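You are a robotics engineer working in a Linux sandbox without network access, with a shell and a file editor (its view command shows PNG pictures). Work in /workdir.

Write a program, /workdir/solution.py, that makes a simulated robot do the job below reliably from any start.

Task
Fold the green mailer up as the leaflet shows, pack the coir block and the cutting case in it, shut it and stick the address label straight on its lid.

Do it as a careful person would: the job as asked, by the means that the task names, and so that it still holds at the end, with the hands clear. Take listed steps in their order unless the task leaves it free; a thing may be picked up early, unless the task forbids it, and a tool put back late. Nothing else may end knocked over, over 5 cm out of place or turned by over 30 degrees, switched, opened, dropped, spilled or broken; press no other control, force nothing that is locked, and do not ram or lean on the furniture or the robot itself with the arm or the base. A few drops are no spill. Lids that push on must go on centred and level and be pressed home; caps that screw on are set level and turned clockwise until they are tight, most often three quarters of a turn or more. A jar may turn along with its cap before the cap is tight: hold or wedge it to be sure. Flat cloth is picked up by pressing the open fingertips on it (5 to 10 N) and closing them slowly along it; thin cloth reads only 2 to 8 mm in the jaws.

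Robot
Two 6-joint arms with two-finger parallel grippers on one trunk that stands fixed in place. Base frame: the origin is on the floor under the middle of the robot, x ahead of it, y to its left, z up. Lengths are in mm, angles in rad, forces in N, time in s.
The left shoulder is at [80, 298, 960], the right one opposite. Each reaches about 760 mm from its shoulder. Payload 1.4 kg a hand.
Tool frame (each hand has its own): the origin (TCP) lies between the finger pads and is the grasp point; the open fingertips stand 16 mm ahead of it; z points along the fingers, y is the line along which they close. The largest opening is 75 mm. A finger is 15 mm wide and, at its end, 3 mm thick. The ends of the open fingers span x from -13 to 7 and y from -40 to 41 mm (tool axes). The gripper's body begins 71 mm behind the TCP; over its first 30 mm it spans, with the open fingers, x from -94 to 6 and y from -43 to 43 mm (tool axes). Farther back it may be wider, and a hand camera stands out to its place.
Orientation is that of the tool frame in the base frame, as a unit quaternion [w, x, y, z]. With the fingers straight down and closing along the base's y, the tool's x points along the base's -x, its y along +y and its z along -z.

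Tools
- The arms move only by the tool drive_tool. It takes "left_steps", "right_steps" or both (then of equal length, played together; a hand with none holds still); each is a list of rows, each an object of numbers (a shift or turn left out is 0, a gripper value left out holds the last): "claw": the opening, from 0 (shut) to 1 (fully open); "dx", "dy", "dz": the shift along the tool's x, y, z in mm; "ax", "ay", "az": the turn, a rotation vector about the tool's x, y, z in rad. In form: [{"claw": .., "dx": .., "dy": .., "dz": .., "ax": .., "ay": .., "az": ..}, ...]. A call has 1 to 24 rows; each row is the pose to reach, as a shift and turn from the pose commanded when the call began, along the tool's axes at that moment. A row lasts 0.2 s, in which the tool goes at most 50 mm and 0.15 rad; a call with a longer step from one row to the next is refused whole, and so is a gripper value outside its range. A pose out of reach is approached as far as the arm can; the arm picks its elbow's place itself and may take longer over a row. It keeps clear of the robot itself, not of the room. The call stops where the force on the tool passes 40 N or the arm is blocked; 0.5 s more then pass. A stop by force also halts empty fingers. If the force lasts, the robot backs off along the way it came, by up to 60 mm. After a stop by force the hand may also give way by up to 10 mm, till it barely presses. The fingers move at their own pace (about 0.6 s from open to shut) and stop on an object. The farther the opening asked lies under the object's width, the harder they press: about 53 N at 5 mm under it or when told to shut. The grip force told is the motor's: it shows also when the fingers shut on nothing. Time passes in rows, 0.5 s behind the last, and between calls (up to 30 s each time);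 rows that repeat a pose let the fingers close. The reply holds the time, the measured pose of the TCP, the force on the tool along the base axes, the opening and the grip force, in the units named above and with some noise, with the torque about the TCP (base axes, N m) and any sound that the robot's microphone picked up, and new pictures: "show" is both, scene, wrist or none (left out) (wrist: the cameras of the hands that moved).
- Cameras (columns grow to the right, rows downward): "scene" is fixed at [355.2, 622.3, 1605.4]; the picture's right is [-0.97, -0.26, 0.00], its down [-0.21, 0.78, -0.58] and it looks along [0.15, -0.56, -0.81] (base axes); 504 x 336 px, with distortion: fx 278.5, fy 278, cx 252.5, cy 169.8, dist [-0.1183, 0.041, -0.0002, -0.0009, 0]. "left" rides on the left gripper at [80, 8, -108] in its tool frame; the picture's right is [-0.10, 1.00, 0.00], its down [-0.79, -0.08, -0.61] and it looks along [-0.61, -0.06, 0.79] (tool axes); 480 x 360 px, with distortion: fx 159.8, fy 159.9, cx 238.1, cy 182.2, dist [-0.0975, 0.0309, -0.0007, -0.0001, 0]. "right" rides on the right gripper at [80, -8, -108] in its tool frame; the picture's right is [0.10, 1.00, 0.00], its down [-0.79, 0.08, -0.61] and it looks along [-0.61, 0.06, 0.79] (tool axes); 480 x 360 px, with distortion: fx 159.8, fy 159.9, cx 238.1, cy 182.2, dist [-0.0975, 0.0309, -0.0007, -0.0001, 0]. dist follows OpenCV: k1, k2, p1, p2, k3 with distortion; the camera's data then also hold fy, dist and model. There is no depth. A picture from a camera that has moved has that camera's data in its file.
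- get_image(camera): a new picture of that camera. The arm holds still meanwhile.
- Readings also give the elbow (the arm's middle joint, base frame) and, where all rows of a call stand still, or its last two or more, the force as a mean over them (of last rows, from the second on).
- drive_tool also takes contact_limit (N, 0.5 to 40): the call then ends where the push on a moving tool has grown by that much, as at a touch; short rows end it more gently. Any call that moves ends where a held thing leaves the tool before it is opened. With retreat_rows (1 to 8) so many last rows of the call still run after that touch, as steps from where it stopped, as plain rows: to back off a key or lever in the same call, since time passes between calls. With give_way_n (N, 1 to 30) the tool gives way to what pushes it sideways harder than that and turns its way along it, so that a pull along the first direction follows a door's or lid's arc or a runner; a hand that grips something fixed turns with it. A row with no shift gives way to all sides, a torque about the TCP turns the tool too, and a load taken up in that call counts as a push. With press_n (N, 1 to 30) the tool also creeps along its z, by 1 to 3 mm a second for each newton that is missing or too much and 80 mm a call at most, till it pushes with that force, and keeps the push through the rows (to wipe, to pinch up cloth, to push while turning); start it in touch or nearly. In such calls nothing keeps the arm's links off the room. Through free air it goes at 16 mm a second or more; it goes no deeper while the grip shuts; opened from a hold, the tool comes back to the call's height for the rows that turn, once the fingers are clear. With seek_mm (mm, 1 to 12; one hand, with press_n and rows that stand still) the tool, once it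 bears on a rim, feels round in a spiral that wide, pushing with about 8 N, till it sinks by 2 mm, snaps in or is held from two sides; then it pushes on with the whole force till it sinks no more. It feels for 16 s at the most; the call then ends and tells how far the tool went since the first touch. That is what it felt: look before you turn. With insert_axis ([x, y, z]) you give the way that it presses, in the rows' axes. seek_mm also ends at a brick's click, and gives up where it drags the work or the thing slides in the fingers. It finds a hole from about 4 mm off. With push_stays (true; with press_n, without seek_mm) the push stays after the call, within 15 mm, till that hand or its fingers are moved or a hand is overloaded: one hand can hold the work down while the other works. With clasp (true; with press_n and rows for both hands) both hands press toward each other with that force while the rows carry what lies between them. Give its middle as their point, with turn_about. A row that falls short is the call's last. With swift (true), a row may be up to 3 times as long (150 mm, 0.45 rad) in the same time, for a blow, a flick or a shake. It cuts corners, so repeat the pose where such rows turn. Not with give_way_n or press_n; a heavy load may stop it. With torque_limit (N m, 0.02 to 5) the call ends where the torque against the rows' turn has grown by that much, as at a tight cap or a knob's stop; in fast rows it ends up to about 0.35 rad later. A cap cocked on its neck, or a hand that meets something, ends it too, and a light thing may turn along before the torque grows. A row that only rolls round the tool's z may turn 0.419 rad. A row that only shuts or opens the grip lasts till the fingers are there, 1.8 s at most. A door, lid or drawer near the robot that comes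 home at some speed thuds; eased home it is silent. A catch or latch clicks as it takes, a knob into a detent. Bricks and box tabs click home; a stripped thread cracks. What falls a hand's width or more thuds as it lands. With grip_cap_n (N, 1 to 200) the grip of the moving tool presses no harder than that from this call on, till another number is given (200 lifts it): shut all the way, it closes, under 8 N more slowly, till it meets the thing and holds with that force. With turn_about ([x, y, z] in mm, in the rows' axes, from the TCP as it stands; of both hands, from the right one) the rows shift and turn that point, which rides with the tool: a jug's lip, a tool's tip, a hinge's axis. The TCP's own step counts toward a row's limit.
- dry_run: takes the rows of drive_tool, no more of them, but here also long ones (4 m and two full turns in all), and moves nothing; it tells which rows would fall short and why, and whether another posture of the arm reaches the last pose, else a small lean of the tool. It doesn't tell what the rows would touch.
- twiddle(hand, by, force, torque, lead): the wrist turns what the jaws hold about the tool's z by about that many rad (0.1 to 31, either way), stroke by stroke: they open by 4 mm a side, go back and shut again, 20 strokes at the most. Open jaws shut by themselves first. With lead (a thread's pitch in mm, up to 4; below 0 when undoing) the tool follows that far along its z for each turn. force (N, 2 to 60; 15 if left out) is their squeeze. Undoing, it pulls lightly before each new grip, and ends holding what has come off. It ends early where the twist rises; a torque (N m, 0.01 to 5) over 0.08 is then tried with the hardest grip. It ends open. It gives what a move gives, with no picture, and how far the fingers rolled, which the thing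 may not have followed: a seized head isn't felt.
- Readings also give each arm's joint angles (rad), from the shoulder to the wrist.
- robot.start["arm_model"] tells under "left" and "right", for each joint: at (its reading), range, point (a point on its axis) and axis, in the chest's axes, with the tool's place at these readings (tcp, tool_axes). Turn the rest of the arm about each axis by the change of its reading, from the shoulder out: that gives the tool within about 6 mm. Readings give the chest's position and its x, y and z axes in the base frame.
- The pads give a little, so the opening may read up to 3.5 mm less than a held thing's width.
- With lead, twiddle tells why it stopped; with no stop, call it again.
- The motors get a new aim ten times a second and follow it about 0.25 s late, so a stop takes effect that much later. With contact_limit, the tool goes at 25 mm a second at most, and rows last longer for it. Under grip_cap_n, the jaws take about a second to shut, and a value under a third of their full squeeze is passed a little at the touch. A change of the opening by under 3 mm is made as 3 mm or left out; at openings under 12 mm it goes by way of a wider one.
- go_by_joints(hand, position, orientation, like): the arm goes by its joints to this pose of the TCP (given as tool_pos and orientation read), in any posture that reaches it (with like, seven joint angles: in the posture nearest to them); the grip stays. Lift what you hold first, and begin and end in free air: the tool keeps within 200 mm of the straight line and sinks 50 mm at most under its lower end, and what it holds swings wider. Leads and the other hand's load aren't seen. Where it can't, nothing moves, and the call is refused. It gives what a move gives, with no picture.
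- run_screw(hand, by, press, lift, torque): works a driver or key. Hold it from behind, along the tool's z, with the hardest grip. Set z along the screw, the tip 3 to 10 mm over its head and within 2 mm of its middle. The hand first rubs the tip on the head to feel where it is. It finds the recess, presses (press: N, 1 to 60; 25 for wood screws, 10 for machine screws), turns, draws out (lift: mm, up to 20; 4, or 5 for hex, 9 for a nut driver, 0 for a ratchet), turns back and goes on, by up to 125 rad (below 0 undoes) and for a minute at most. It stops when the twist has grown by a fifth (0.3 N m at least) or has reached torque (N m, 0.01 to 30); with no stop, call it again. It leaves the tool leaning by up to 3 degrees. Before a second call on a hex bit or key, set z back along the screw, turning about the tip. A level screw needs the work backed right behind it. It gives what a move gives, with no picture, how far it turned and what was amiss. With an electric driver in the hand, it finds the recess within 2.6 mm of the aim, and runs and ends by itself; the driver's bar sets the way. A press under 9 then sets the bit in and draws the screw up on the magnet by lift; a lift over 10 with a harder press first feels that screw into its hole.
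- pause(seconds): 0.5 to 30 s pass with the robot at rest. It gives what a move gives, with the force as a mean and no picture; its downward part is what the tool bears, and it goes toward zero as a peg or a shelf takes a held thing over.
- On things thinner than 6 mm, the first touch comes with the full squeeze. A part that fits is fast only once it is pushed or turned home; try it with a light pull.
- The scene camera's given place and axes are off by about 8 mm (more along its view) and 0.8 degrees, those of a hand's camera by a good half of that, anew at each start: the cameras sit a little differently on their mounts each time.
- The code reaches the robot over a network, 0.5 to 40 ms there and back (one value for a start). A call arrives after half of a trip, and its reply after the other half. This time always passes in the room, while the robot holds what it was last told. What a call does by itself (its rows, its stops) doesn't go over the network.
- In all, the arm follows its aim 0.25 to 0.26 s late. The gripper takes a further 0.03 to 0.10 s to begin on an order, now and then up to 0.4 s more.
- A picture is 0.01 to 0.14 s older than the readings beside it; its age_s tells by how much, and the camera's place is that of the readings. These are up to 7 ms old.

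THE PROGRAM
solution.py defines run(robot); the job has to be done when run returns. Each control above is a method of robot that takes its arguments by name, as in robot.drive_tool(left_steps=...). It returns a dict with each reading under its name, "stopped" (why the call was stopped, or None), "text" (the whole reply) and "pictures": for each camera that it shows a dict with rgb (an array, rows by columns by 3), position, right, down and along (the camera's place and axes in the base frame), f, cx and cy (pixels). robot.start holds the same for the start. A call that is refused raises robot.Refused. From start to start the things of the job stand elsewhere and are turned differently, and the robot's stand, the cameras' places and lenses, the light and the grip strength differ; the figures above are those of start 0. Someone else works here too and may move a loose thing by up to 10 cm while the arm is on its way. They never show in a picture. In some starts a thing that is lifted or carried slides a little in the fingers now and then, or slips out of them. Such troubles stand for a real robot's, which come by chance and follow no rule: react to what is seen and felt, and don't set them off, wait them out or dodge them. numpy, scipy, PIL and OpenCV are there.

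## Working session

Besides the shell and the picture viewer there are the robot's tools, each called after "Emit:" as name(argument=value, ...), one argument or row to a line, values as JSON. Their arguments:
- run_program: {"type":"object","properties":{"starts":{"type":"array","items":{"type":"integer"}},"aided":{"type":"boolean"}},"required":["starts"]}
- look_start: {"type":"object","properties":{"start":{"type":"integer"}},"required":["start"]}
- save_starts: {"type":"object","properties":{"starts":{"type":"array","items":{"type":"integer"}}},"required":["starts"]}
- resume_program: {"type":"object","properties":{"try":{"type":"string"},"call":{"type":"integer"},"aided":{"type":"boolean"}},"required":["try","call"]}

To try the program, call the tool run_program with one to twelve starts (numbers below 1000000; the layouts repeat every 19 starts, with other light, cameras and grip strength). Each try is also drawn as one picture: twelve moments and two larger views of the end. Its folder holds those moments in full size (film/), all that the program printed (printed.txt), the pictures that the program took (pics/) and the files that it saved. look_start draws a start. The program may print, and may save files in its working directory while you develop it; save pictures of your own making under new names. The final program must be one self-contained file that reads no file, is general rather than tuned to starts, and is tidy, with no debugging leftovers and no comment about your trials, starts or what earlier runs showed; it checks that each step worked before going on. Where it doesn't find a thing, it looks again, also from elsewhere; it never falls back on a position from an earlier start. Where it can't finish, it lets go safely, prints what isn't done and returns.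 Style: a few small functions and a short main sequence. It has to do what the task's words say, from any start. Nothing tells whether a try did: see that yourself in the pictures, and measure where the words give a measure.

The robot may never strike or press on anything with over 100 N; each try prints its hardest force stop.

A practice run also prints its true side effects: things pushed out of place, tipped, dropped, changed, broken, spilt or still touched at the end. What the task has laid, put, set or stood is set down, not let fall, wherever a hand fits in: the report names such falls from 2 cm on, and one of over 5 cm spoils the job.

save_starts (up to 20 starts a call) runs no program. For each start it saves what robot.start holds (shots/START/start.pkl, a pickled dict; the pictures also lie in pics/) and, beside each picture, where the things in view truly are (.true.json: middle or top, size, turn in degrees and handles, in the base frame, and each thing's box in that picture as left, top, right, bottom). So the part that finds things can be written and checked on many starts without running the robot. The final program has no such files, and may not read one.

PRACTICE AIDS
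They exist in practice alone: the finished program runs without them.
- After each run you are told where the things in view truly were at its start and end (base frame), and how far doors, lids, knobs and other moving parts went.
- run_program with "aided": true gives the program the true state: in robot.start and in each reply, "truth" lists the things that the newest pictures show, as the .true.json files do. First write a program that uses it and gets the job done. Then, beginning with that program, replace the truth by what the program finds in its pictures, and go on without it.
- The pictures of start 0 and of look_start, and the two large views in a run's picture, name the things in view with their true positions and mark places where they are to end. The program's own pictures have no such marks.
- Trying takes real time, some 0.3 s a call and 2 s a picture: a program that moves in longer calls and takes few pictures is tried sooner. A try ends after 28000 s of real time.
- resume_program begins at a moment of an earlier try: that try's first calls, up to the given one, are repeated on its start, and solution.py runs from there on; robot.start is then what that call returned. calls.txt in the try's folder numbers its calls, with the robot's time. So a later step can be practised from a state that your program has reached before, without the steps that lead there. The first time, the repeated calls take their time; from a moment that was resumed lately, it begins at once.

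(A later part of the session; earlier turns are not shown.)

```bash
cd /workdir && cat src/6_*.py src/7_*.py
```

```text
# ---------------------------------------------------------------- picking and placing

def find_thing(rig, name):
    """Look for a thing from above its side of the table, from one place after another."""
    arm, height = (rig.right, 75) if name == 'label' else (rig.left, 0)
    spots = [(430, 370), (540, 290), (380, 450), (500, 160)]
    for i in np.roll(range(len(spots)), -rig.tries):
        x, y = spots[i]
        rig.travel(arm, Way((x, y * arm.side, 230 + height / 2), aim((400 - x) / 6), gap=0), ROOM)
        pose, score = search_thing(rig.view(arm), name, flat(460, 330 * arm.side, 0, height), 232)
        if score > 0.45:
            rig.things[name] = pose
            return pose
    raise Trouble(f'the {name} was not found')


GRIPS = [(abs(pitch) / 12 + abs(cant) / 3, Way((4 + 30 * sin(abs(cant))) * Z, turn(X, cant) @ aim(pitch, 0, roll)))
         for cant, pitch, roll in product((0, -6, 6, -12, 12), sorted(range(-30, 31, 6), key=abs), (0, 180))]
HALF_TURN = Pose(NIL, turn(Z, 180))


def plan_grip(rig, pose, goal, grips=GRIPS):
    """How the left hand best takes a thing across its width, and which way round it comes to a goal."""
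    plans = [(min(ease(rig, rig.left, grip, pose, end), 7) - cost, grip, end)
             for cost, grip in grips for end in (goal, goal @ HALF_TURN)]
    return max(plans, key=lambda plan: plan[0])


def hover(rig, name, goal, grips):
    """Bring the open left hand right over a thing; return its pose, the grip and the pose at the goal."""
    for _ in range(4):
        guess = rig.things.get(name) or find_thing(rig, name)
        _, grip, end = plan_grip(rig, guess, goal, grips)
        rig.travel(rig.left, Way(60 * Z, grip.R, gap=72), guess)
        pose, score = search_thing(rig.view(rig.left), name, guess, 64)
        rig.things[name] = pose if score > 0.5 else find_thing(rig, name)
        if score > 0.5 and norm(pose.p - guess.p) < 15 and abs(wrap(pose.yaw - guess.yaw, 180)) < 15:
            return flat(*pose.p[:2], guess.yaw + wrap(pose.yaw - guess.yaw, 180)), grip, end
    raise Trouble(f'the {name} could not be made out')


def check_held(rig, name):
    if abs(rig.left.width - 2 * SIZES[name][1]) > 6:
        raise Trouble(f'the {name} is not in the hand')


def pick(rig, name, pose, grip):
    arm = rig.left
    del rig.things[name]
    rig.go(arm, Way(32 * Z, grip.R), frame=pose)
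    rig.settle(arm)
    rig.go(arm, grip, frame=pose, step=6)
    if pose.inverse(arm.pose(arm.at).p)[2] > grip.p[2] + 7:
        raise Trouble(f'the fingers did not get round the {name}')
    rig.go(arm, Way(gap=0), Way(), Way(), Way(), Way(), grip_cap_n=12)
    check_held(rig, name)
    arm.holds = name


def bring(rig, grip, start, goal):
    """Carry what the left hand holds from pose to pose, as low as the other things allow."""
    line = np.linspace(start.p, goal.p, 12)
    lift = 28 if cKDTree(rig.fixtures()).query(line)[0].min() < 75 else 14
    rig.go(rig.left, Way(grip.p + lift * Z), frame=start, step=12)
    rig.settle(rig.left)
    via = turn(Z, -bearing(line[6] - shoulder(1)))
    rolls = [bearing(via @ frame.R @ grip.R @ -X) for frame in (start, goal)]
    routes = [[Way(ROOM.inverse(p) + grip.p + lift * Z, turn(Z, (rolls[1] - rolls[0]) * t ** power) @ start.R @ grip.R)
               for p, t in zip(line, np.linspace(0, 1, 12))] for power in (1, 3, 0.4)]
    rig.go(rig.left, *max(routes, key=lambda ways: min(ease(rig, rig.left, way, ROOM) for way in ways)), frame=ROOM)


def set_down(rig, name, grip, pose):
    arm = rig.left
    rig.go(arm, Way(grip.p + 12 * Z, grip.R), frame=pose, step=12)
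    rig.go(arm, grip, Way(push=-2 * Z), Way(push=-2 * Z), frame=pose, step=5)
    check_held(rig, name)
    arm.holds = None
    rig.go(arm, Way(gap=arm.width + 6), Way(), grip_cap_n=200)
    rig.go(arm, Way(grip.p + 25 * Z), Way(75 * Z), frame=pose)


def nearness(name, pose, other, other_pose):
    return cKDTree(top_points(other, other_pose)).query(top_points(name, pose))[0].min()


def parking_spots(rig):
    return [flat(max(rig.edge + 45, 370) + dx, 505, 90) for dx in (0, 100)]


def park(rig, name, spot):
    pose, grip, spot = hover(rig, name, spot, GRIPS)
    pick(rig, name, pose, grip)
    bring(rig, grip, pose, spot)
    set_down(rig, name, grip, spot)
    rig.things[name] = spot


def find_feeder(rig):
    rig.feeder = feeder_points(find_thing(rig, 'label'))
    rest(rig, rig.right)


def clear_table(rig):
    """Put block and case aside, out of the blank's way."""
    spots = parking_spots(rig)
    for name in CONTENTS:
        find_thing(rig, name)
    for _ in CONTENTS:
        moves = [(name, spot, other) for name, other in (CONTENTS, CONTENTS[::-1]) for spot in spots
                 if min(norm(rig.things[name].p - spot.p) for spot in spots) > 25]
        if moves:
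            name, spot, _ = max(moves, key=lambda move: min(nearness(*move, rig.things[move[2]]), 35)
                                - norm(rig.things[move[0]].p - move[1].p) / 100)
            park(rig, name, spot)


# ---------------------------------------------------------------- front and back wall

def swing(out, angle):
    """For a panel that points to `out` when flat: the direction along it and its inner normal at an angle."""
    return out * cos(angle) + Z * sin(angle), Z * cos(angle) - out * sin(angle)


def touch_down(point):
    return [Way(point + height * Z) for height in (18, 11, 6, 3, 0)]


def press(rig, arm, point, R, side=NIL):
    """Hold the card down with the shut fingertips."""
    rig.travel(arm, Way(vec(*point, 50), R, gap=0))
    rig.go(arm, *touch_down(vec(*point, 3)), Way(push=-14 * Z), Way(push=side - 14 * Z))
    arm.holds, arm.grasped = 'floor', 0


def lift_off(rig, arm, height=40):
    rig.go(arm, Way(), Way(arm.here().p + height * Z))
    arm.holds = None


def pinch(rig, arm, part, thickness=2.3):
    rig.go(arm, Way(gap=0), Way(), grip_cap_n=200)
    if abs(arm.width - thickness) > 1 + thickness / 5:
        raise Trouble(f'the {part} is not in the {arm.name} hand')
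    arm.holds, arm.grasped = part, arm.width


def let_go(rig, arm, gap=40, distance=70):
    rig.go(arm, Way(gap=gap), Way(), behind(arm.here(), distance))
    arm.holds = None


MIDDLE = Pose(32 * X, np.eye(3))
FAR_PAIRS = [((0, 150), (0, -150)), ((-80, 115), (80, -115)), ((80, 115), (-80, -115)),
             ((-80, 115), (160, -105)), ((160, 105), (-80, -115)), ((232, 0), (-85, 0))]


def outstretched(arm, p):
    """The easiest way for a hand to point down at a place."""
    outward = p - shoulder(arm.side)
    return turn(Z, bearing(outward)) @ aim(-np.clip((norm(outward[:2]) - 330) * 0.17, 0, 60))


def plan_stroke(rig, start, goal):
    """How far towards a goal two fingertips far apart can take the blank: its end pose and their tracks."""
    def plan(pair, share):
        frames = [part_way(start @ MIDDLE, goal @ MIDDLE, t) @ MIDDLE.inverse for t in np.linspace(0, share, 7)]
        tracks = {arm: np.array([frame((*point, 3)) for frame in frames]) for arm, point in zip(rig.arms, pair)}
        spare = [min(ease(rig, arm, Way(NIL, outstretched(arm, track[3])), *[Pose(p, np.eye(3)) for p in track[::3]]),
                     track[:, 0].min() - rig.edge - 15) for arm, track in tracks.items()]
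        apart = (tracks[rig.left] - tracks[rig.right])[:, 1].min()
        return min(*spare, (apart - 120) / 5, 8) + 6 * share + apart / 300, frames[-1], tracks

    return max((plan(pair[::order], share) for pair, order, share in product(FAR_PAIRS, (1, -1), (1.05, .75, .5, .3))),
               key=lambda plan: plan[0])[1:]


def stroke(rig, goal):
    """Press two fingertips on the flat blank and slide it towards a pose."""
    start, paths = levelled(rig.left.frame), {}
    end, tracks = plan_stroke(rig, start, goal)
    for arm, track in tracks.items():
        points = ROOM.inverse(track)
        rig.travel(arm, Way(points[0] + 60 * Z, outstretched(arm, track[3]), gap=0), ROOM)
        pushes = [4 * unit(b - a) - 8 * Z for a, b in zip(points, points[1:])]
        paths[arm] = [*touch_down(points[0]), Way(push=-8 * Z), Way(push=pushes[0]),
                      *[Way(p, push=push) for p, push in zip(points[1:], pushes)],
                      Way(push=-8 * Z), Way(), Way(points[-1] + 90 * Z)]
    rig.look(rig.left)
    if norm(rig.left.frame.p - start.p) < 20:
        rig.move({arm: path[:6] for arm, path in paths.items()}, ROOM)
        rig.move({arm: path[6:-3] for arm, path in paths.items()}, ROOM, 12)
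        rig.move({arm: path[-3:] for arm, path in paths.items()}, ROOM)
        rig.put_mailer(part_way(start, end, 0.85))
        rig.look(rig.left)


def slide_blank(rig, goal):
    """Turn the blank where there is room for that, then bring it to its goal."""
    middle = vec(max(rig.edge + 115, 410), np.clip(rig.feeder[:, 1].max() + 260, 70, 170))
    for _ in range(16):
        now = rig.left.frame
        angle, miss = wrap(goal.yaw - now.yaw), goal.p - now.p
        if abs(angle) < 6 and abs(miss[0]) < 10 and abs(miss[1]) < 18:
            return
        if abs(angle) < 40:
            stroke(rig, goal @ Pose(NIL, turn(Z, np.clip(angle, -5, 5))))
        else:
            room = norm((now @ MIDDLE).p[:2] - middle) < 60
            stroke(rig, flat(*middle, now.yaw + room * np.clip(angle, -55, 55)) @ MIDDLE.inverse)
    raise Trouble('the blank would not slide')


def on_front(angle, v, r=30, floor=0, skew=0, **more):
    """Jaws round the front wall, which stands at an angle to the table."""
    along = swing(-X, angle)[0]
    return Way(vec(51.5, v, 1.5) + 103 * swing(-X, floor)[0] + r * along, tool(-along * cos(skew) - Y * sin(skew), Y), **more)


def under_front(u, z):
    """The lower of the open fingers at a place under the front wall."""
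    return Way(vec(u, -60, z) + swing(-X, 28)[1] * 37.5, aim(-62, 0, -90), gap=75)


def take_front(rig):
    """Rock the blank over the table's edge and take the front wall as it comes up."""
    left, right = rig.arms
    work = {right: [under_front(-135, 60), under_front(-85, 10), on_front(24, -60, floor=8)]}
    slide_blank(rig, best_spot(rig, flat(rig.edge + 112, 80, 58), work, (0, 90, 16)))
    rig.travel(right, under_front(-135, 60))
    rig.look(right)
    overhang = np.clip(rig.edge - 207, 22, 40)
    point = ROOM.inverse(left.frame.p + left.frame.R[:, 1] * (left.frame.p[0] - rig.edge + overhang) / -left.frame.R[0, 1])
    cramp = np.clip((340 - rig.edge) / 100, 0, 1)
    rig.travel(left, Way(point + 60 * Z, aim(5 + 15 * cramp, 15 + 15 * cramp, -62), gap=0), ROOM)
    rig.go(left, Way(point + 8 * Z), frame=ROOM)
    rig.settle(left)
    rig.go(left, Way(point + (3 - 0.42 * overhang - 3 * rig.tries) * Z, push=-1.5 * Z), frame=ROOM, step=4)
    rig.go(right, under_front(-135, 20), under_front(-85, 10), step=12)
    up = left.here().p
    rig.move({left: [Way(up + 14 * Z), Way(up + 74 * Z)], right: [Way(), Way(gap=0)]}, step=10)
    pinch(rig, right, 'front wall')
    rig.go(right, on_front(24, -60, floor=8))
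    rig.bend({'floor': 8, 'back': 8, 'front': 16}, 8)


def front_work(angle, r=32, **more):
    return on_front(angle, 30 + (r - 32) * 0.36, r, skew=20, **more)


def on_flap(angle, lid=0, **more):
    """The left jaws round the flap's corner, with the back wall at an angle and the lid at an angle to that."""
    along = swing(X, angle + lid)[0]
    p = vec(51.5, 50, 1.5) + 59.3 * swing(X, angle)[0] + 120.7 * along
    return Way(p, tool(-cos(55) * along - sin(55) * Y, Y), **more)


def crease_walls(rig):
    """Crease both walls with the right hand, so that the front wall and the lid stand off the table."""
    left, right = rig.arms
    holder = aim(5, 28, -90)
    rig.travel(left, Way((72, -20, 120), holder))
    rig.look(left)
    work = {right: [on_front(24, -60), on_front(55, -60, floor=45), on_front(82, -60)],
            left: [Way(vec(72, -20, 3), holder), front_work(60, floor=19), front_work(152)]}
    rig.carry(right, best_spot(rig, flat(450, 80, 58), work))
    rig.travel(left, Way((72, -20, 120), holder))
    rig.look(left)
    press(rig, left, (72, -20), holder, -X)
    rig.go(right, *[on_front(floor + 10, -60, floor=floor) for floor in (15, 30, 45)], step=12)
    rig.pause(4)
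    rig.go(right, on_front(35, -60, floor=25), step=12)
    lift_off(rig, left, 30)
    rig.go(left, Way((50, 140, 150)))
    rig.go(right, on_front(35, -60, floor=10), on_front(35, -60, push=-2 * Z),
           *[on_front(angle, -60, push=-3.5 * Z) for angle in (50, 65, 82)])
    rig.go(right, on_front(65, -60), on_front(45, -60))
    let_go(rig, right)
    rig.bend({'floor': 16, 'back': 16, 'front': 36}, 10)
    rest(rig, right)


def fold_front(rig):
    """Fold the front wall far over, so that it springs back to upright."""
    left = rig.left
    rig.travel(left, front_work(80, 110, floor=19, gap=40))
    rig.look(left)
    floor = rig.angles['floor']
    angle = rig.angles['front'] + floor
    rig.go(left, front_work(angle + 10, 75, floor=floor), front_work(angle, floor=floor))
    pinch(rig, left, 'front wall')
    rig.go(left, front_work(angle), *[front_work(a, push=-Z * (7 if a > 125 else 3.5)) for a in np.linspace(angle + 10, 152, 7)])
    rig.pause(5)
    rig.go(left, *[front_work(a, push=-Z) for a in (135, 115, 91)])
    work = {left: [on_flap(19), behind(on_flap(29), 70), on_flap(90), on_flap(146)], rig.right: [Way(vec(8, -50, 3), FLOOR_HOLDER)]}
    rig.bend({'front': 85, 'left front ear': -12, 'right front ear': -12})
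    rig.carry(left, best_spot(rig, flat(430, 50, 65), work))
    rig.go(left, Way(gap=50), front_work(100, 110, floor=floor))
    left.holds = None
    rig.look(left)


FLOOR_HOLDER = aim(-14, 10, -90)


def fold_back(rig):
    """Fold the back wall far over by the lid's flap; the left hand keeps the flap."""
    left, right = rig.arms
    rig.travel(left, behind(on_flap(60), 90, gap=40))
    rig.travel(right, Way((8, -50, 100), FLOOR_HOLDER, gap=0))
    rig.look(right)
    press(rig, right, (8, -50), FLOOR_HOLDER, X)
    rig.bend({'floor': 0}, 0.01)
    rig.look(left)
    angle = rig.angles['back']
    rig.travel(left, behind(on_flap(angle + 10), 70))
    rig.go(left, behind(on_flap(angle), 65), on_flap(angle))
    pinch(rig, left, 'flap')
    rig.go(left, *[on_flap(a, push=1.6 * swing(X, a)[1]) for a in np.linspace(angle + 10, 96, 8)])
    lift_off(rig, right, 20)
    rig.go(right, Way((-10, -60, 80)), Way((-90, -110, 110), aim(-25, 10, -80)))
    rig.bend({'back': 96})
    rest(rig, right)
    rig.go(left, *[on_flap(a, push=-Z * (5 if a > 130 else 3)) for a in (96, 105, 115, 125, 135, 146)])
    rig.pause(6)
    rig.go(left, *[on_flap(a, push=-Z) for a in (135, 120, 105, 89)])
    rig.bend({'back': 85})
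    rig.bend({'lid': 5, 'flap': 0}, 3)
```

```bash
cd /workdir && cat src/8_*.py src/8p_*.py src/8q_*.py src/9_*.py
```

```text
# ---------------------------------------------------------------- ears and side walls

def on_ear(arm, end, wall, angle, r=38, up=0, off=5, force=0):
    """The shut fingertips behind an ear of the front wall (end -1) or the back wall (end 1)."""
    s, (along, inward) = arm.side, swing(end * X, wall)
    ear, normal = s * Y * cos(angle) + inward * sin(angle), inward * cos(angle) - s * Y * sin(angle)
    leans = ((-35, -22, -21), (32, 32, 22), (55, 68, 80)) if end > 0 else ((-35, -12, 0), (25, 30, 28), (60, 70, 75))
    lean_u, lean_v, roll = (np.interp(angle, (0, 90, 150), values) for values in leans)
    return Way(vec(51.5 * end, 92.4 * s, 1.5 + up) + 14 * along + r * ear - off * normal,
               aim(lean_u, lean_v * s, roll * s), 0, force * normal)


def fold_ear(rig, arm, wall):
    """Sweep an ear far into the box, so that it springs back to square."""
    end, name = 1 if wall == 'back' else -1, f'{arm.name} {wall} ear'
    rig.travel(arm, on_ear(arm, end, rig.angles[wall], -12, 100, 90, 14))
    rig.look(arm)
    way = partial(on_ear, arm, end, rig.angles[wall])
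    rig.go(arm, way(-12, 60, 15, 14), way(-12, off=14))
    rig.go(arm, *[way(angle, force=2 if angle < 30 else 1.2) for angle in (0, 25, 50, 70, 90, 110, 130, 152 + 2 * end)], step=10)
    rig.pause(4)
    rig.go(arm, way(125, force=1), way(100), way(80), way(80, up=70, off=40), step=12)
    rig.bend({name: 88})


def before_front(arm, angle, up=0, **more):
    along, inward = swing(-X, angle)
    return Way(vec(-51.5, 55 * arm.side, 1.5 + up) + 40 * along - 5 * inward, aim(-30, 20 * arm.side, -90 * arm.side), **more)


def seat_front(rig, arm):
    """Push the front wall upright."""
    rig.travel(arm, before_front(arm, 50, 70, gap=0))
    rig.go(arm, before_front(arm, 55), before_front(arm, 91, push=1.5 * X), step=8)
    rig.go(arm, before_front(arm, 60), before_front(arm, 60, 70), step=10)


def side_tool(arm, angle):
    return turn(X, -arm.side * np.interp(angle, (0, 90, 150), (48, 25, 0)))


def beside(arm, v, z):
    return Way(vec(-5, v * arm.side, z), side_tool(arm, 0) @ aim(-30), gap=0)


def under_side(arm, angle):
    """The shut fingertips under the end of a side panel, which stands at an angle."""
    along, inward = swing(arm.side * Y, angle)
    p = vec(-5, 95.7 * arm.side, 1.5) + 106 * along - (4 + 17 * np.tan(np.radians(max(47 - angle, 0)))) * inward
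    return Way(p, side_tool(arm, angle) @ aim(-30), push=1.6 * inward)


def fork(arm, angle):
    """One finger leads the inner wall over to an angle, while the other keeps outside the outer wall."""
    s, (along, inward) = arm.side, swing(arm.side * Y, angle)
    finger = vec(np.interp(angle, (130, 190), (-5, 26)), 94 * s, 62) + 37 * along - 3 * inward
    gap = np.interp(angle, (195, 230, 255), (118, 106, 100)) - finger[1] * s if angle > 180 else 60
    R = side_tool(arm, angle) @ aim(-np.interp(angle, (130, 190), (30, 44)))
    return Way(finger + s * R[:, 1] * gap / 2, R, gap,
               np.interp(angle, (90, 150), (2, 3.5)) * (inward if angle < 180 else -Z * cos(angle - 180)))


def astride(arm, z, u=26, lean=44, **more):
    """The jaws astride a side wall."""
    return Way(vec(u, 92 * arm.side, z), aim(-lean), **more)


def tilted_up(holder, hold):
    """The holding hand's waypoint that lifts the far side panel off the table."""
    pivot, R = 100 * holder.side * Y, turn(X, -8 * holder.side)
    return Way(pivot + R @ (hold.p - pivot) + (26 if holder.holds == 'flap' else 8) * Z, R @ hold.R)


def set_back(rig, angle):
    """Lead the held flap so that it stands at an angle to the floor as the right hand sees it."""
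    left = rig.left
    left.frame = flat(*rig.right.frame.p[:2], left.frame.yaw)
    left.frame.p += left.frame.R[:, 1] * (left.here().p[1] - on_flap(angle).p[1])
    rig.go(left, on_flap(angle, push=-7 * Z), step=6)
    rig.bend({'back': angle - 3})


def roll_side(rig, arm):
    """Raise a side panel and roll it over the ears."""
    holder, side = rig.other(arm), arm.name + ' '
    hold = holder.here()
    rig.travel(arm, beside(arm, 250, 60))
    rig.look(arm)
    rig.go(holder, Way(push=-Z), tilted_up(holder, hold))
    rig.go(arm, beside(arm, 245, 12), beside(arm, 200, 10), step=12)
    rig.go(holder, hold, Way(push=-8 * Z), step=10)
    rig.bend({side + 'outer': 7, side + 'top': 4, side + 'inner': 4}, 4)
    rig.look(arm)
    if holder.holds == 'flap':
        set_back(rig, 91)
    rig.go(arm, *[under_side(arm, angle) for angle in (12, 25, 40, 55, 70, 85)], step=12)
    rig.go(arm, *[fork(arm, angle) for angle in (92, 110, 130, 150)], step=8)
    rig.go(arm, *[fork(arm, angle) for angle in (165, 180, 195)], step=8)
    rig.bend({side + 'outer': 86, side + 'top': 75, side + 'inner': 35}, 15)
    rig.look(arm)
    rig.go(arm, *[fork(arm, angle) for angle in (210, 225, 240)], step=8)
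    rig.bend({side + part: 90 for part in ('outer', 'top', 'inner')}, 1)


def lock_side(rig, arm):
    """Pinch the side wall, lifting its tab over the floor, and press its top down till the tab clicks in."""
    rig.heard = ''
    for rise in (8, 12, 6, 15):
        rig.go(arm, Way(vec(26, 90 * arm.side, 22), aim(-44), gap=28), step=8, grip_cap_n=200)
        rig.go(arm, *[astride(arm, 22 + rise * share, gap=gap, push=2 * Z) for share, gap in ((.4, 20), (.8, 14), (1, 10), (1, 0))])
        if arm.width > 11:
            continue
        rig.go(arm, Way(), Way(), grip_cap_n=4)
        rig.go(arm, astride(arm, 11), step=4)
        arm.lever = vec(6, 0, -77)
        for force in (5, 10, 15):
            rig.go(arm, Way(push=-force * Z))
        rig.go(arm, Way(push=-3 * Z, gap=24), Way(), astride(arm, 25, 20), grip_cap_n=200)
        arm.lever = NIL
        if 'click' in rig.heard:
            return
    raise Trouble(f'the {arm.name} side wall did not click')


def on_wall(arm, **more):
    return astride(arm, 30, -5, 36, **more)


def side_work(arm):
    return ([on_ear(arm, end, 85, angle) for end in (-1, 1) for angle in (0, 90, 150)]
            + [beside(arm, 250, 12), under_side(arm, 45), under_side(arm, 88), fork(arm, 150), fork(arm, 195), astride(arm, 11)])


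def fold_right(rig):
    """Fold in the right ears and roll the right side wall, while the left hand holds the flap."""
    left, right = rig.arms
    work = {right: side_work(right) + [before_front(right, 55)], left: [on_flap(83), on_flap(89, -24), tilted_up(left, on_flap(90))]}
    rig.carry(left, best_spot(rig, flat(425, 140, 24), work))
    rig.go(left, Way(push=-7 * Z))
    rig.bend({'back': 78}, 10)
    rig.travel(right, beside(right, 250, 100))
    rig.look(right)
    set_back(rig, 85)
    for wall in ('back', 'front'):
        fold_ear(rig, right, wall)
    seat_front(rig, right)
    set_back(rig, 91)
    roll_side(rig, right)
    lock_side(rig, right)
    rig.go(right, on_wall(right))
    pinch(rig, right, 'wall', 8.6)


def fold_left(rig):
    """Fold in the left ears and roll the left side wall, while the right hand holds the right one."""
    left, right = rig.arms
    rig.go(left, on_flap(90), *[on_flap(89, lid, push=X) for lid in (-8, -16, -24)], step=10)
    rig.pause(3)
    rig.go(left, on_flap(89, -8), step=10)
    rig.bend({'lid': -8})
    let_go(rig, left, distance=80)
    rig.travel(left, Way((0, 260, 200), aim(-20, 30, 60)))
    work = {left: side_work(left), right: [on_wall(right), tilted_up(right, on_wall(right))]}
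    rig.carry(right, best_spot(rig, flat(430, 110, -6), work))
    rig.go(right, Way(push=-8 * Z))
    for wall in ('back', 'front'):
        fold_ear(rig, left, wall)
    roll_side(rig, left)
    lock_side(rig, left)
    rig.go(left, on_wall(left))
    pinch(rig, left, 'wall', 8.6)
    rig.bend({name: 89 for name in PANELS if 'ear' in name or name in ('front', 'back')}, 1.5)
    let_go(rig, right, 36, 100)
    rest(rig, right)


# ---------------------------------------------------------------- packing and shutting

def take_wall(rig, arm):
    if arm.holds != 'wall':
        rig.travel(arm, behind(on_wall(arm), 70, gap=36))
        rig.look(arm)
        rig.go(arm, behind(on_wall(arm), 55), on_wall(arm), step=15)
        pinch(rig, arm, 'wall', 8.6)


def turn_for_packing(rig):
    """Turn the box so that its front faces the things and its lid is out of the wrist's way."""
    left = rig.left
    take_wall(rig, left)
    inside = [Way(vec(u, 0, z), aim(0, 0, 90)) for u, z in ((0, 7), (0, 80), (-110, 20))]
    rig.carry(left, best_spot(rig, flat(440, 170, -105), {left: inside + [on_wall(left), behind(on_wall(left), 70)]}))
    let_go(rig, left, 36, 60)


def pack(rig, name, height):
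    """Lay a thing into the middle of the box."""
    left, upright = rig.left, GRIPS[:2]
    rig.travel(left, Way((-60, 0, 130), aim(0, 0, 90), gap=72))
    rig.look(left)
    box = levelled(left.frame)
    before = box @ Pose(-110 * X, turn(Z, 90))
    if plan_grip(rig, rig.things.get(name) or find_thing(rig, name), before, upright)[0] < 3:
        others = [rig.things[other].p for other in CONTENTS if other != name and other in rig.things]
        park(rig, name, max(parking_spots(rig), key=lambda spot: min([norm(spot.p - p) for p in others] + [99])))
    pose, grip, before = hover(rig, name, before, upright)
    pick(rig, name, pose, grip)
    bring(rig, grip, pose, before)
    inside = Pose(left.frame((-2, -8, height)), before.R)
    rig.go(left, Way((-105, 0, 76)), Way((-2, -8, 76)))
    rig.settle(left)
    set_down(rig, name, grip, inside)


def pack_block(rig):
    pack(rig, 'coir block', 3)


def pack_case(rig):
    pack(rig, 'cutting case', 20)


def wing_tool(arm):
    lean = 70 if arm.side > 0 else 52
    return tool(vec(0, -arm.side * sin(lean), -cos(lean)), -Z)


def on_wing(arm, angle, force=0, behind_lid=7, r=33):
    """One finger leads a wing round to an angle, while the other keeps behind the upright lid."""
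    along, inward = arm.side * Y * cos(angle) - X * sin(angle), -X * cos(angle) - arm.side * Y * sin(angle)
    finger = vec(51.5, 85 * arm.side, 108) + r * along - np.interp(angle, (0, 90), (4, 2)) * inward
    gap = max(53 + behind_lid - finger[0], 14)
    return Way(finger + X * gap / 2, wing_tool(arm), gap, force * inward)


def lid_frame(rig, arm):
    """The mailer's frame, shifted by as much as the lid leans where it is gripped."""
    seen = card_points(arm.frame, rig.angles, vec(158, 0, 1.5)[None])[0]
    return Pose(seen - arm.frame.R @ vec(51.5, 0, 108), arm.frame.R)


def beside_lid(arm, **more):
    """The jaws round the lid's side, where its wing comes to lie."""
    return Way(vec(51.5, 60 * arm.side, 108), wing_tool(arm), **more)


def take_lid(rig, arm):
    way = beside_lid(arm, gap=40)
    rig.travel(arm, behind(way, 88), lid_frame(rig, arm))
    rig.look(arm)
    rig.go(arm, behind(way, 80), way, frame=lid_frame(rig, arm))
    pinch(rig, arm, 'lid')
    rig.go(arm, Way(way.p))
    rig.bend({'lid': 0})


def fold_wing(rig, arm, gap):
    """Fold a wing against the lid, which the other hand holds, and squeeze both together to a gap."""
    way, holder = partial(on_wing, arm), rig.other(arm)
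    rig.go(holder, Way(push=-6 * Z))
    rig.travel(arm, behind(way(-18), 55), lid_frame(rig, arm))
    rig.look(arm)
    lid = lid_frame(rig, arm)
    rig.go(arm, behind(way(-18), 45), way(-18), frame=lid)
    rig.go(arm, way(0, 6), way(20, 6, r=36), way(40, 5, r=38), frame=lid, step=8)
    rig.go(arm, *[way(angle, 4.5) for angle in (70, 90, 110)], way(130), frame=lid, step=8)
    rig.go(arm, way(145, 0, 5), way(158, 0, 3), Way((52 - max(gap, 5) / 2, 52 * arm.side, 108), gap=gap), Way(),
           frame=lid, step=8, grip_cap_n=25)
    rig.pause(6)


def fold_wings(rig):
    left, right = rig.arms
    take_wall(rig, left)
    work = {arm: [behind(on_wing(arm, -18), 55), on_wing(arm, 90), on_wing(arm, 172)] for arm in rig.arms}
    work[left].append(on_wall(left))
    rig.carry(left, best_spot(rig, flat(455, 10, 2), work))
    take_lid(rig, right)
    let_go(rig, left, 36, 80)
    fold_wing(rig, left, 0)
    pinch(rig, left, 'lid', 7)
    rig.bend({'left wing': 172}, 1)
    let_go(rig, right, 30, 85)
    fold_wing(rig, right, 18)
    let_go(rig, right, 20)
    rig.bend({'right wing': 94})


def holding_lid(arm, angle, **more):
    hinge, R = vec(51.5, 0, 60.8), turn(Y, -angle)
    return Way(hinge + R @ vec(-2, 52 * arm.side, 47.2), R @ wing_tool(arm), **more)


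def on_lid(lid, flap, r, lean, off=4, force=0):
    """The right fingertips on the flap (r > 0 from its hinge) or on the lid (r < 0)."""
    along, inward = swing(X, 90 + lid + flap * (r > 0))
    p = vec(51.5, 0, 60.8) + 99.4 * swing(X, 90 + lid)[0] + r * along - off * inward
    return Way(p, aim(-lean, -20, 75), 0, force * inward)


def bend_flap(rig, *stages):
    """The right hand presses the flap round, while the left holds the lid against that."""
    pushing = [on_lid(*stage, force=6 if stage[1] < 70 else 7.5 + rig.tries) for stage in stages]
    holding = [holding_lid(rig.left, stage[0]) for stage in stages]
    for push, hold in zip(pushing, holding):
        against = -push.push * vec(1, 1, 0)
        hold.push, hold.twist = against - 4 * Z, np.cross(push.p - hold.p, against) * Z * 1.5
    rig.move({rig.left: holding, rig.right: pushing}, step=8)


def tuck_flap(rig):
    """Bend the flap and lead it in behind the front wall."""
    left, right = rig.arms
    work = {left: [holding_lid(left, 0), holding_lid(left, 67), behind(holding_lid(left, 60), 100)],
            right: [on_lid(45, 0, 44, 10, 50), on_lid(40, 116, 34, 36), on_lid(67, 116, 28, 40), on_lid(90, 0, -30, 10)]}
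    rig.go(left, holding_lid(left, 0))
    rig.carry(left, best_spot(rig, flat(485, 5, 2), work))
    rig.go(left, *[holding_lid(left, angle, push=-5 * Z) for angle in (0, 15, 30, 45)], step=10)
    rig.bend({'lid': 45}, 8)
    rig.travel(right, on_lid(45, 0, 44, 10, 50))
    rig.look(right)
    rig.go(right, on_lid(45, 0, 44, 10, 6), step=12)
    bend_flap(rig, (45, 10, 44, 10), (45, 30, 44, 12), (45, 55, 43, 15))
    bend_flap(rig, (42, 80, 42, 25), (40, 102, 41, 32), (40, 122, 40, 36))
    bend_flap(rig, (50, 122, 39, 38), (57, 122, 37, 40))
    bend_flap(rig, (62, 120, 33, 40), (67, 116, 29, 40))
    rig.move({left: [holding_lid(left, 67, push=-4 * Z)], right: [on_lid(67, 100, 25, 40, 14)]})
    rig.go(right, Way((-65, 0, 125), aim(-25, -20, 75)), Way((-20, 0, 125)), on_lid(64, 0, -30, 10, 18), step=12)
    rig.bend({'lid': 66, 'flap': 103})
    rig.look(right, {'lid': 62, 'flap': 55})
    if rig.angles['flap'] < 85:
        raise Trouble('the flap did not go in')


def shut_lid(rig):
    """Let the left wing spring out over the contents, then press the lid home."""
    left, right = rig.arms
    angle = 64 + np.clip(67 - rig.angles['lid'], -2, 3)
    rig.go(right, on_lid(64, 0, -30, 10, force=1.5), step=6)
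    rig.go(left, holding_lid(left, angle), step=4)
    left.holds = None
    out = holding_lid(left, angle, gap=14)
    rig.go(left, out, behind(out, 45, gap=24), behind(holding_lid(left, 60), 100), step=10)
    rig.go(right, *[on_lid(angle, 0, -30, 10, force=4) for angle in (75, 83, 90)], on_lid(90, 0, -30, 10, force=8), step=8)
    rig.pause(5)
    lift_off(rig, right, 80)
    rig.bend({'left wing': 100}, 1)
    rig.bend({'lid': 88, 'flap': 90})
    rig.look(right, {'lid': 75, 'flap': 100}, {'lid': 52, 'flap': 50})
    if rig.angles['lid'] < 84:
        raise Trouble('the lid did not stay shut')


# ---------------------------------------------------------------- the label

LID_TOP = 61


def on_label(corner, heading, pitch, z=0, **more):
    """The right jaws round a free corner of the label, in the label's frame."""
    return Way(vec(-20, 41 * corner, z), turn(Z, heading) @ aim(pitch - 90, 0, -90 * corner), **more)


def laying(corner, heading, z=5):
    return on_label(corner, heading, 13 + abs(heading) / 8, z)


def plan_label(rig, label):
    """The corner, heading and pitch at which to take the label, and its place on the lid."""
    def plan(corner, skew, pitch, flip):
        heading, place = -corner * skew, Pose(LID_TOP * Z, turn(Z, flip))
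        grip = on_label(corner, heading, pitch)
        spare = [ease(rig, rig.right, way, label) for way in (grip, behind(grip, 45), replace(grip, p=grip.p + vec(18, 0, 48)))]
        spare += [ease(rig, rig.right, behind(laying(corner, heading), back), rig.right.frame @ place) for back in (0, 40)]
        return min(*spare, 7) - abs(skew) / 30 - pitch / 4, corner, heading, pitch, place

    options = product((-1, 1), range(-15, 91, 15), (15, 22, 30), (0, 180))
    return max((plan(*option) for option in options), key=lambda plan: plan[0])[1:]


def take_label(rig):
    """Peel the label off its feeder by a corner."""
    right = rig.right
    label = find_thing(rig, 'label')
    corner, heading, pitch, place = rig.label_plan = plan_label(rig, label)
    grip = on_label(corner, heading, pitch, gap=20)
    rig.travel(right, behind(grip, 45), label)
    rig.settle(right)
    label = search_thing(rig.view(right), 'label', label, 16, 10)[0]
    rig.go(right, behind(grip, 40), grip, frame=label, step=10)
    rig.go(right, Way(gap=0), Way(), grip_cap_n=200)
    right.holds, right.grasped = 'label', 0
    peel = ((0, 0, 5), (2, 0, 11), (6, 0, 18), (10, 3, 26), (14, 6, 36), (18, 10, 48), (10, 20, 70))
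    rig.go(right, *[Way(grip.p + vec(u, -corner * v, z)) for u, v, z in peel], frame=label, step=4)


def dab(rig, point, frame, force=6):
    rig.go(rig.left, Way(point + 20 * Z), *touch_down(point)[1:], Way(push=-force * Z), Way(push=-force * Z), frame=frame)


def stick_label(rig):
    """Hold the label over the lid, set it straight, lay it on and dab it down."""
    left, right = rig.arms
    corner, heading, _, place = rig.label_plan
    way = partial(laying, corner, heading)
    rig.travel(right, way(60), right.frame @ place)
    rig.go(right, way(32), frame=right.frame @ place)
    rig.settle(right)
    rig.travel(left, Way((15, 10, 150), aim(-10, 25, -70), gap=0))
    rig.look(left)
    pose, score = search_thing(rig.view(left), 'label on green', left.frame @ place @ Pose(18 * Z, np.eye(3)), 24, 20)
    rig.go(right, way(5), frame=right.frame @ place, step=4)
    dab(rig, vec(15, 0, 1), left.frame @ place, 8)
    rig.go(right, replace(way(7), gap=8), Way(), frame=right.frame @ place)
    right.holds = None
    rig.go(right, behind(way(7), 25), behind(way(45), 50), frame=right.frame @ place, step=5)
    rest(rig, right)
    for point in ((-5, 0), (-25, 0), (-25, -40), (-25, 38), (25, 38), (25, -40)):
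        lift_off(rig, left, 20)
        dab(rig, vec(*point, 1), left.frame @ place)
    lift_off(rig, left, 80)
    search_thing(rig.view(left), 'label on green', left.frame @ place, 24, 20)
    rest(rig, left)


# ---------------------------------------------------------------- the job

STEPS = (calibrate, find_feeder, clear_table, take_front, crease_walls, fold_front, fold_back, fold_right, fold_left,
         turn_for_packing, pack_block, pack_case, fold_wings, tuck_flap, shut_lid, take_label, stick_label)


def withdraw(rig):
    """Let go of everything and take both hands away."""
    for arm in rig.arms:
        arm.lever, arm.holds = NIL, None
        rig.go(arm, Way(gap=min(arm.width + 20, 75)), Way(), grip_cap_n=200)
        away = behind(arm.here(), 70)
        rig.go(arm, away, step=12)
    for arm in rig.arms:
        rest(rig, arm)


def attempt(rig, step):
    for rig.tries in range(5):
        try:
            return step(rig)
        except Trouble as trouble:
            print(f'{step.__name__}: {trouble}')
            if step not in (clear_table, pack_block, pack_case, take_front):
                raise
            withdraw(rig)
    raise Trouble('it failed five times')


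def run(robot):
    rig = Rig(robot)
    for step in STEPS:
        attempt(rig, step)
```

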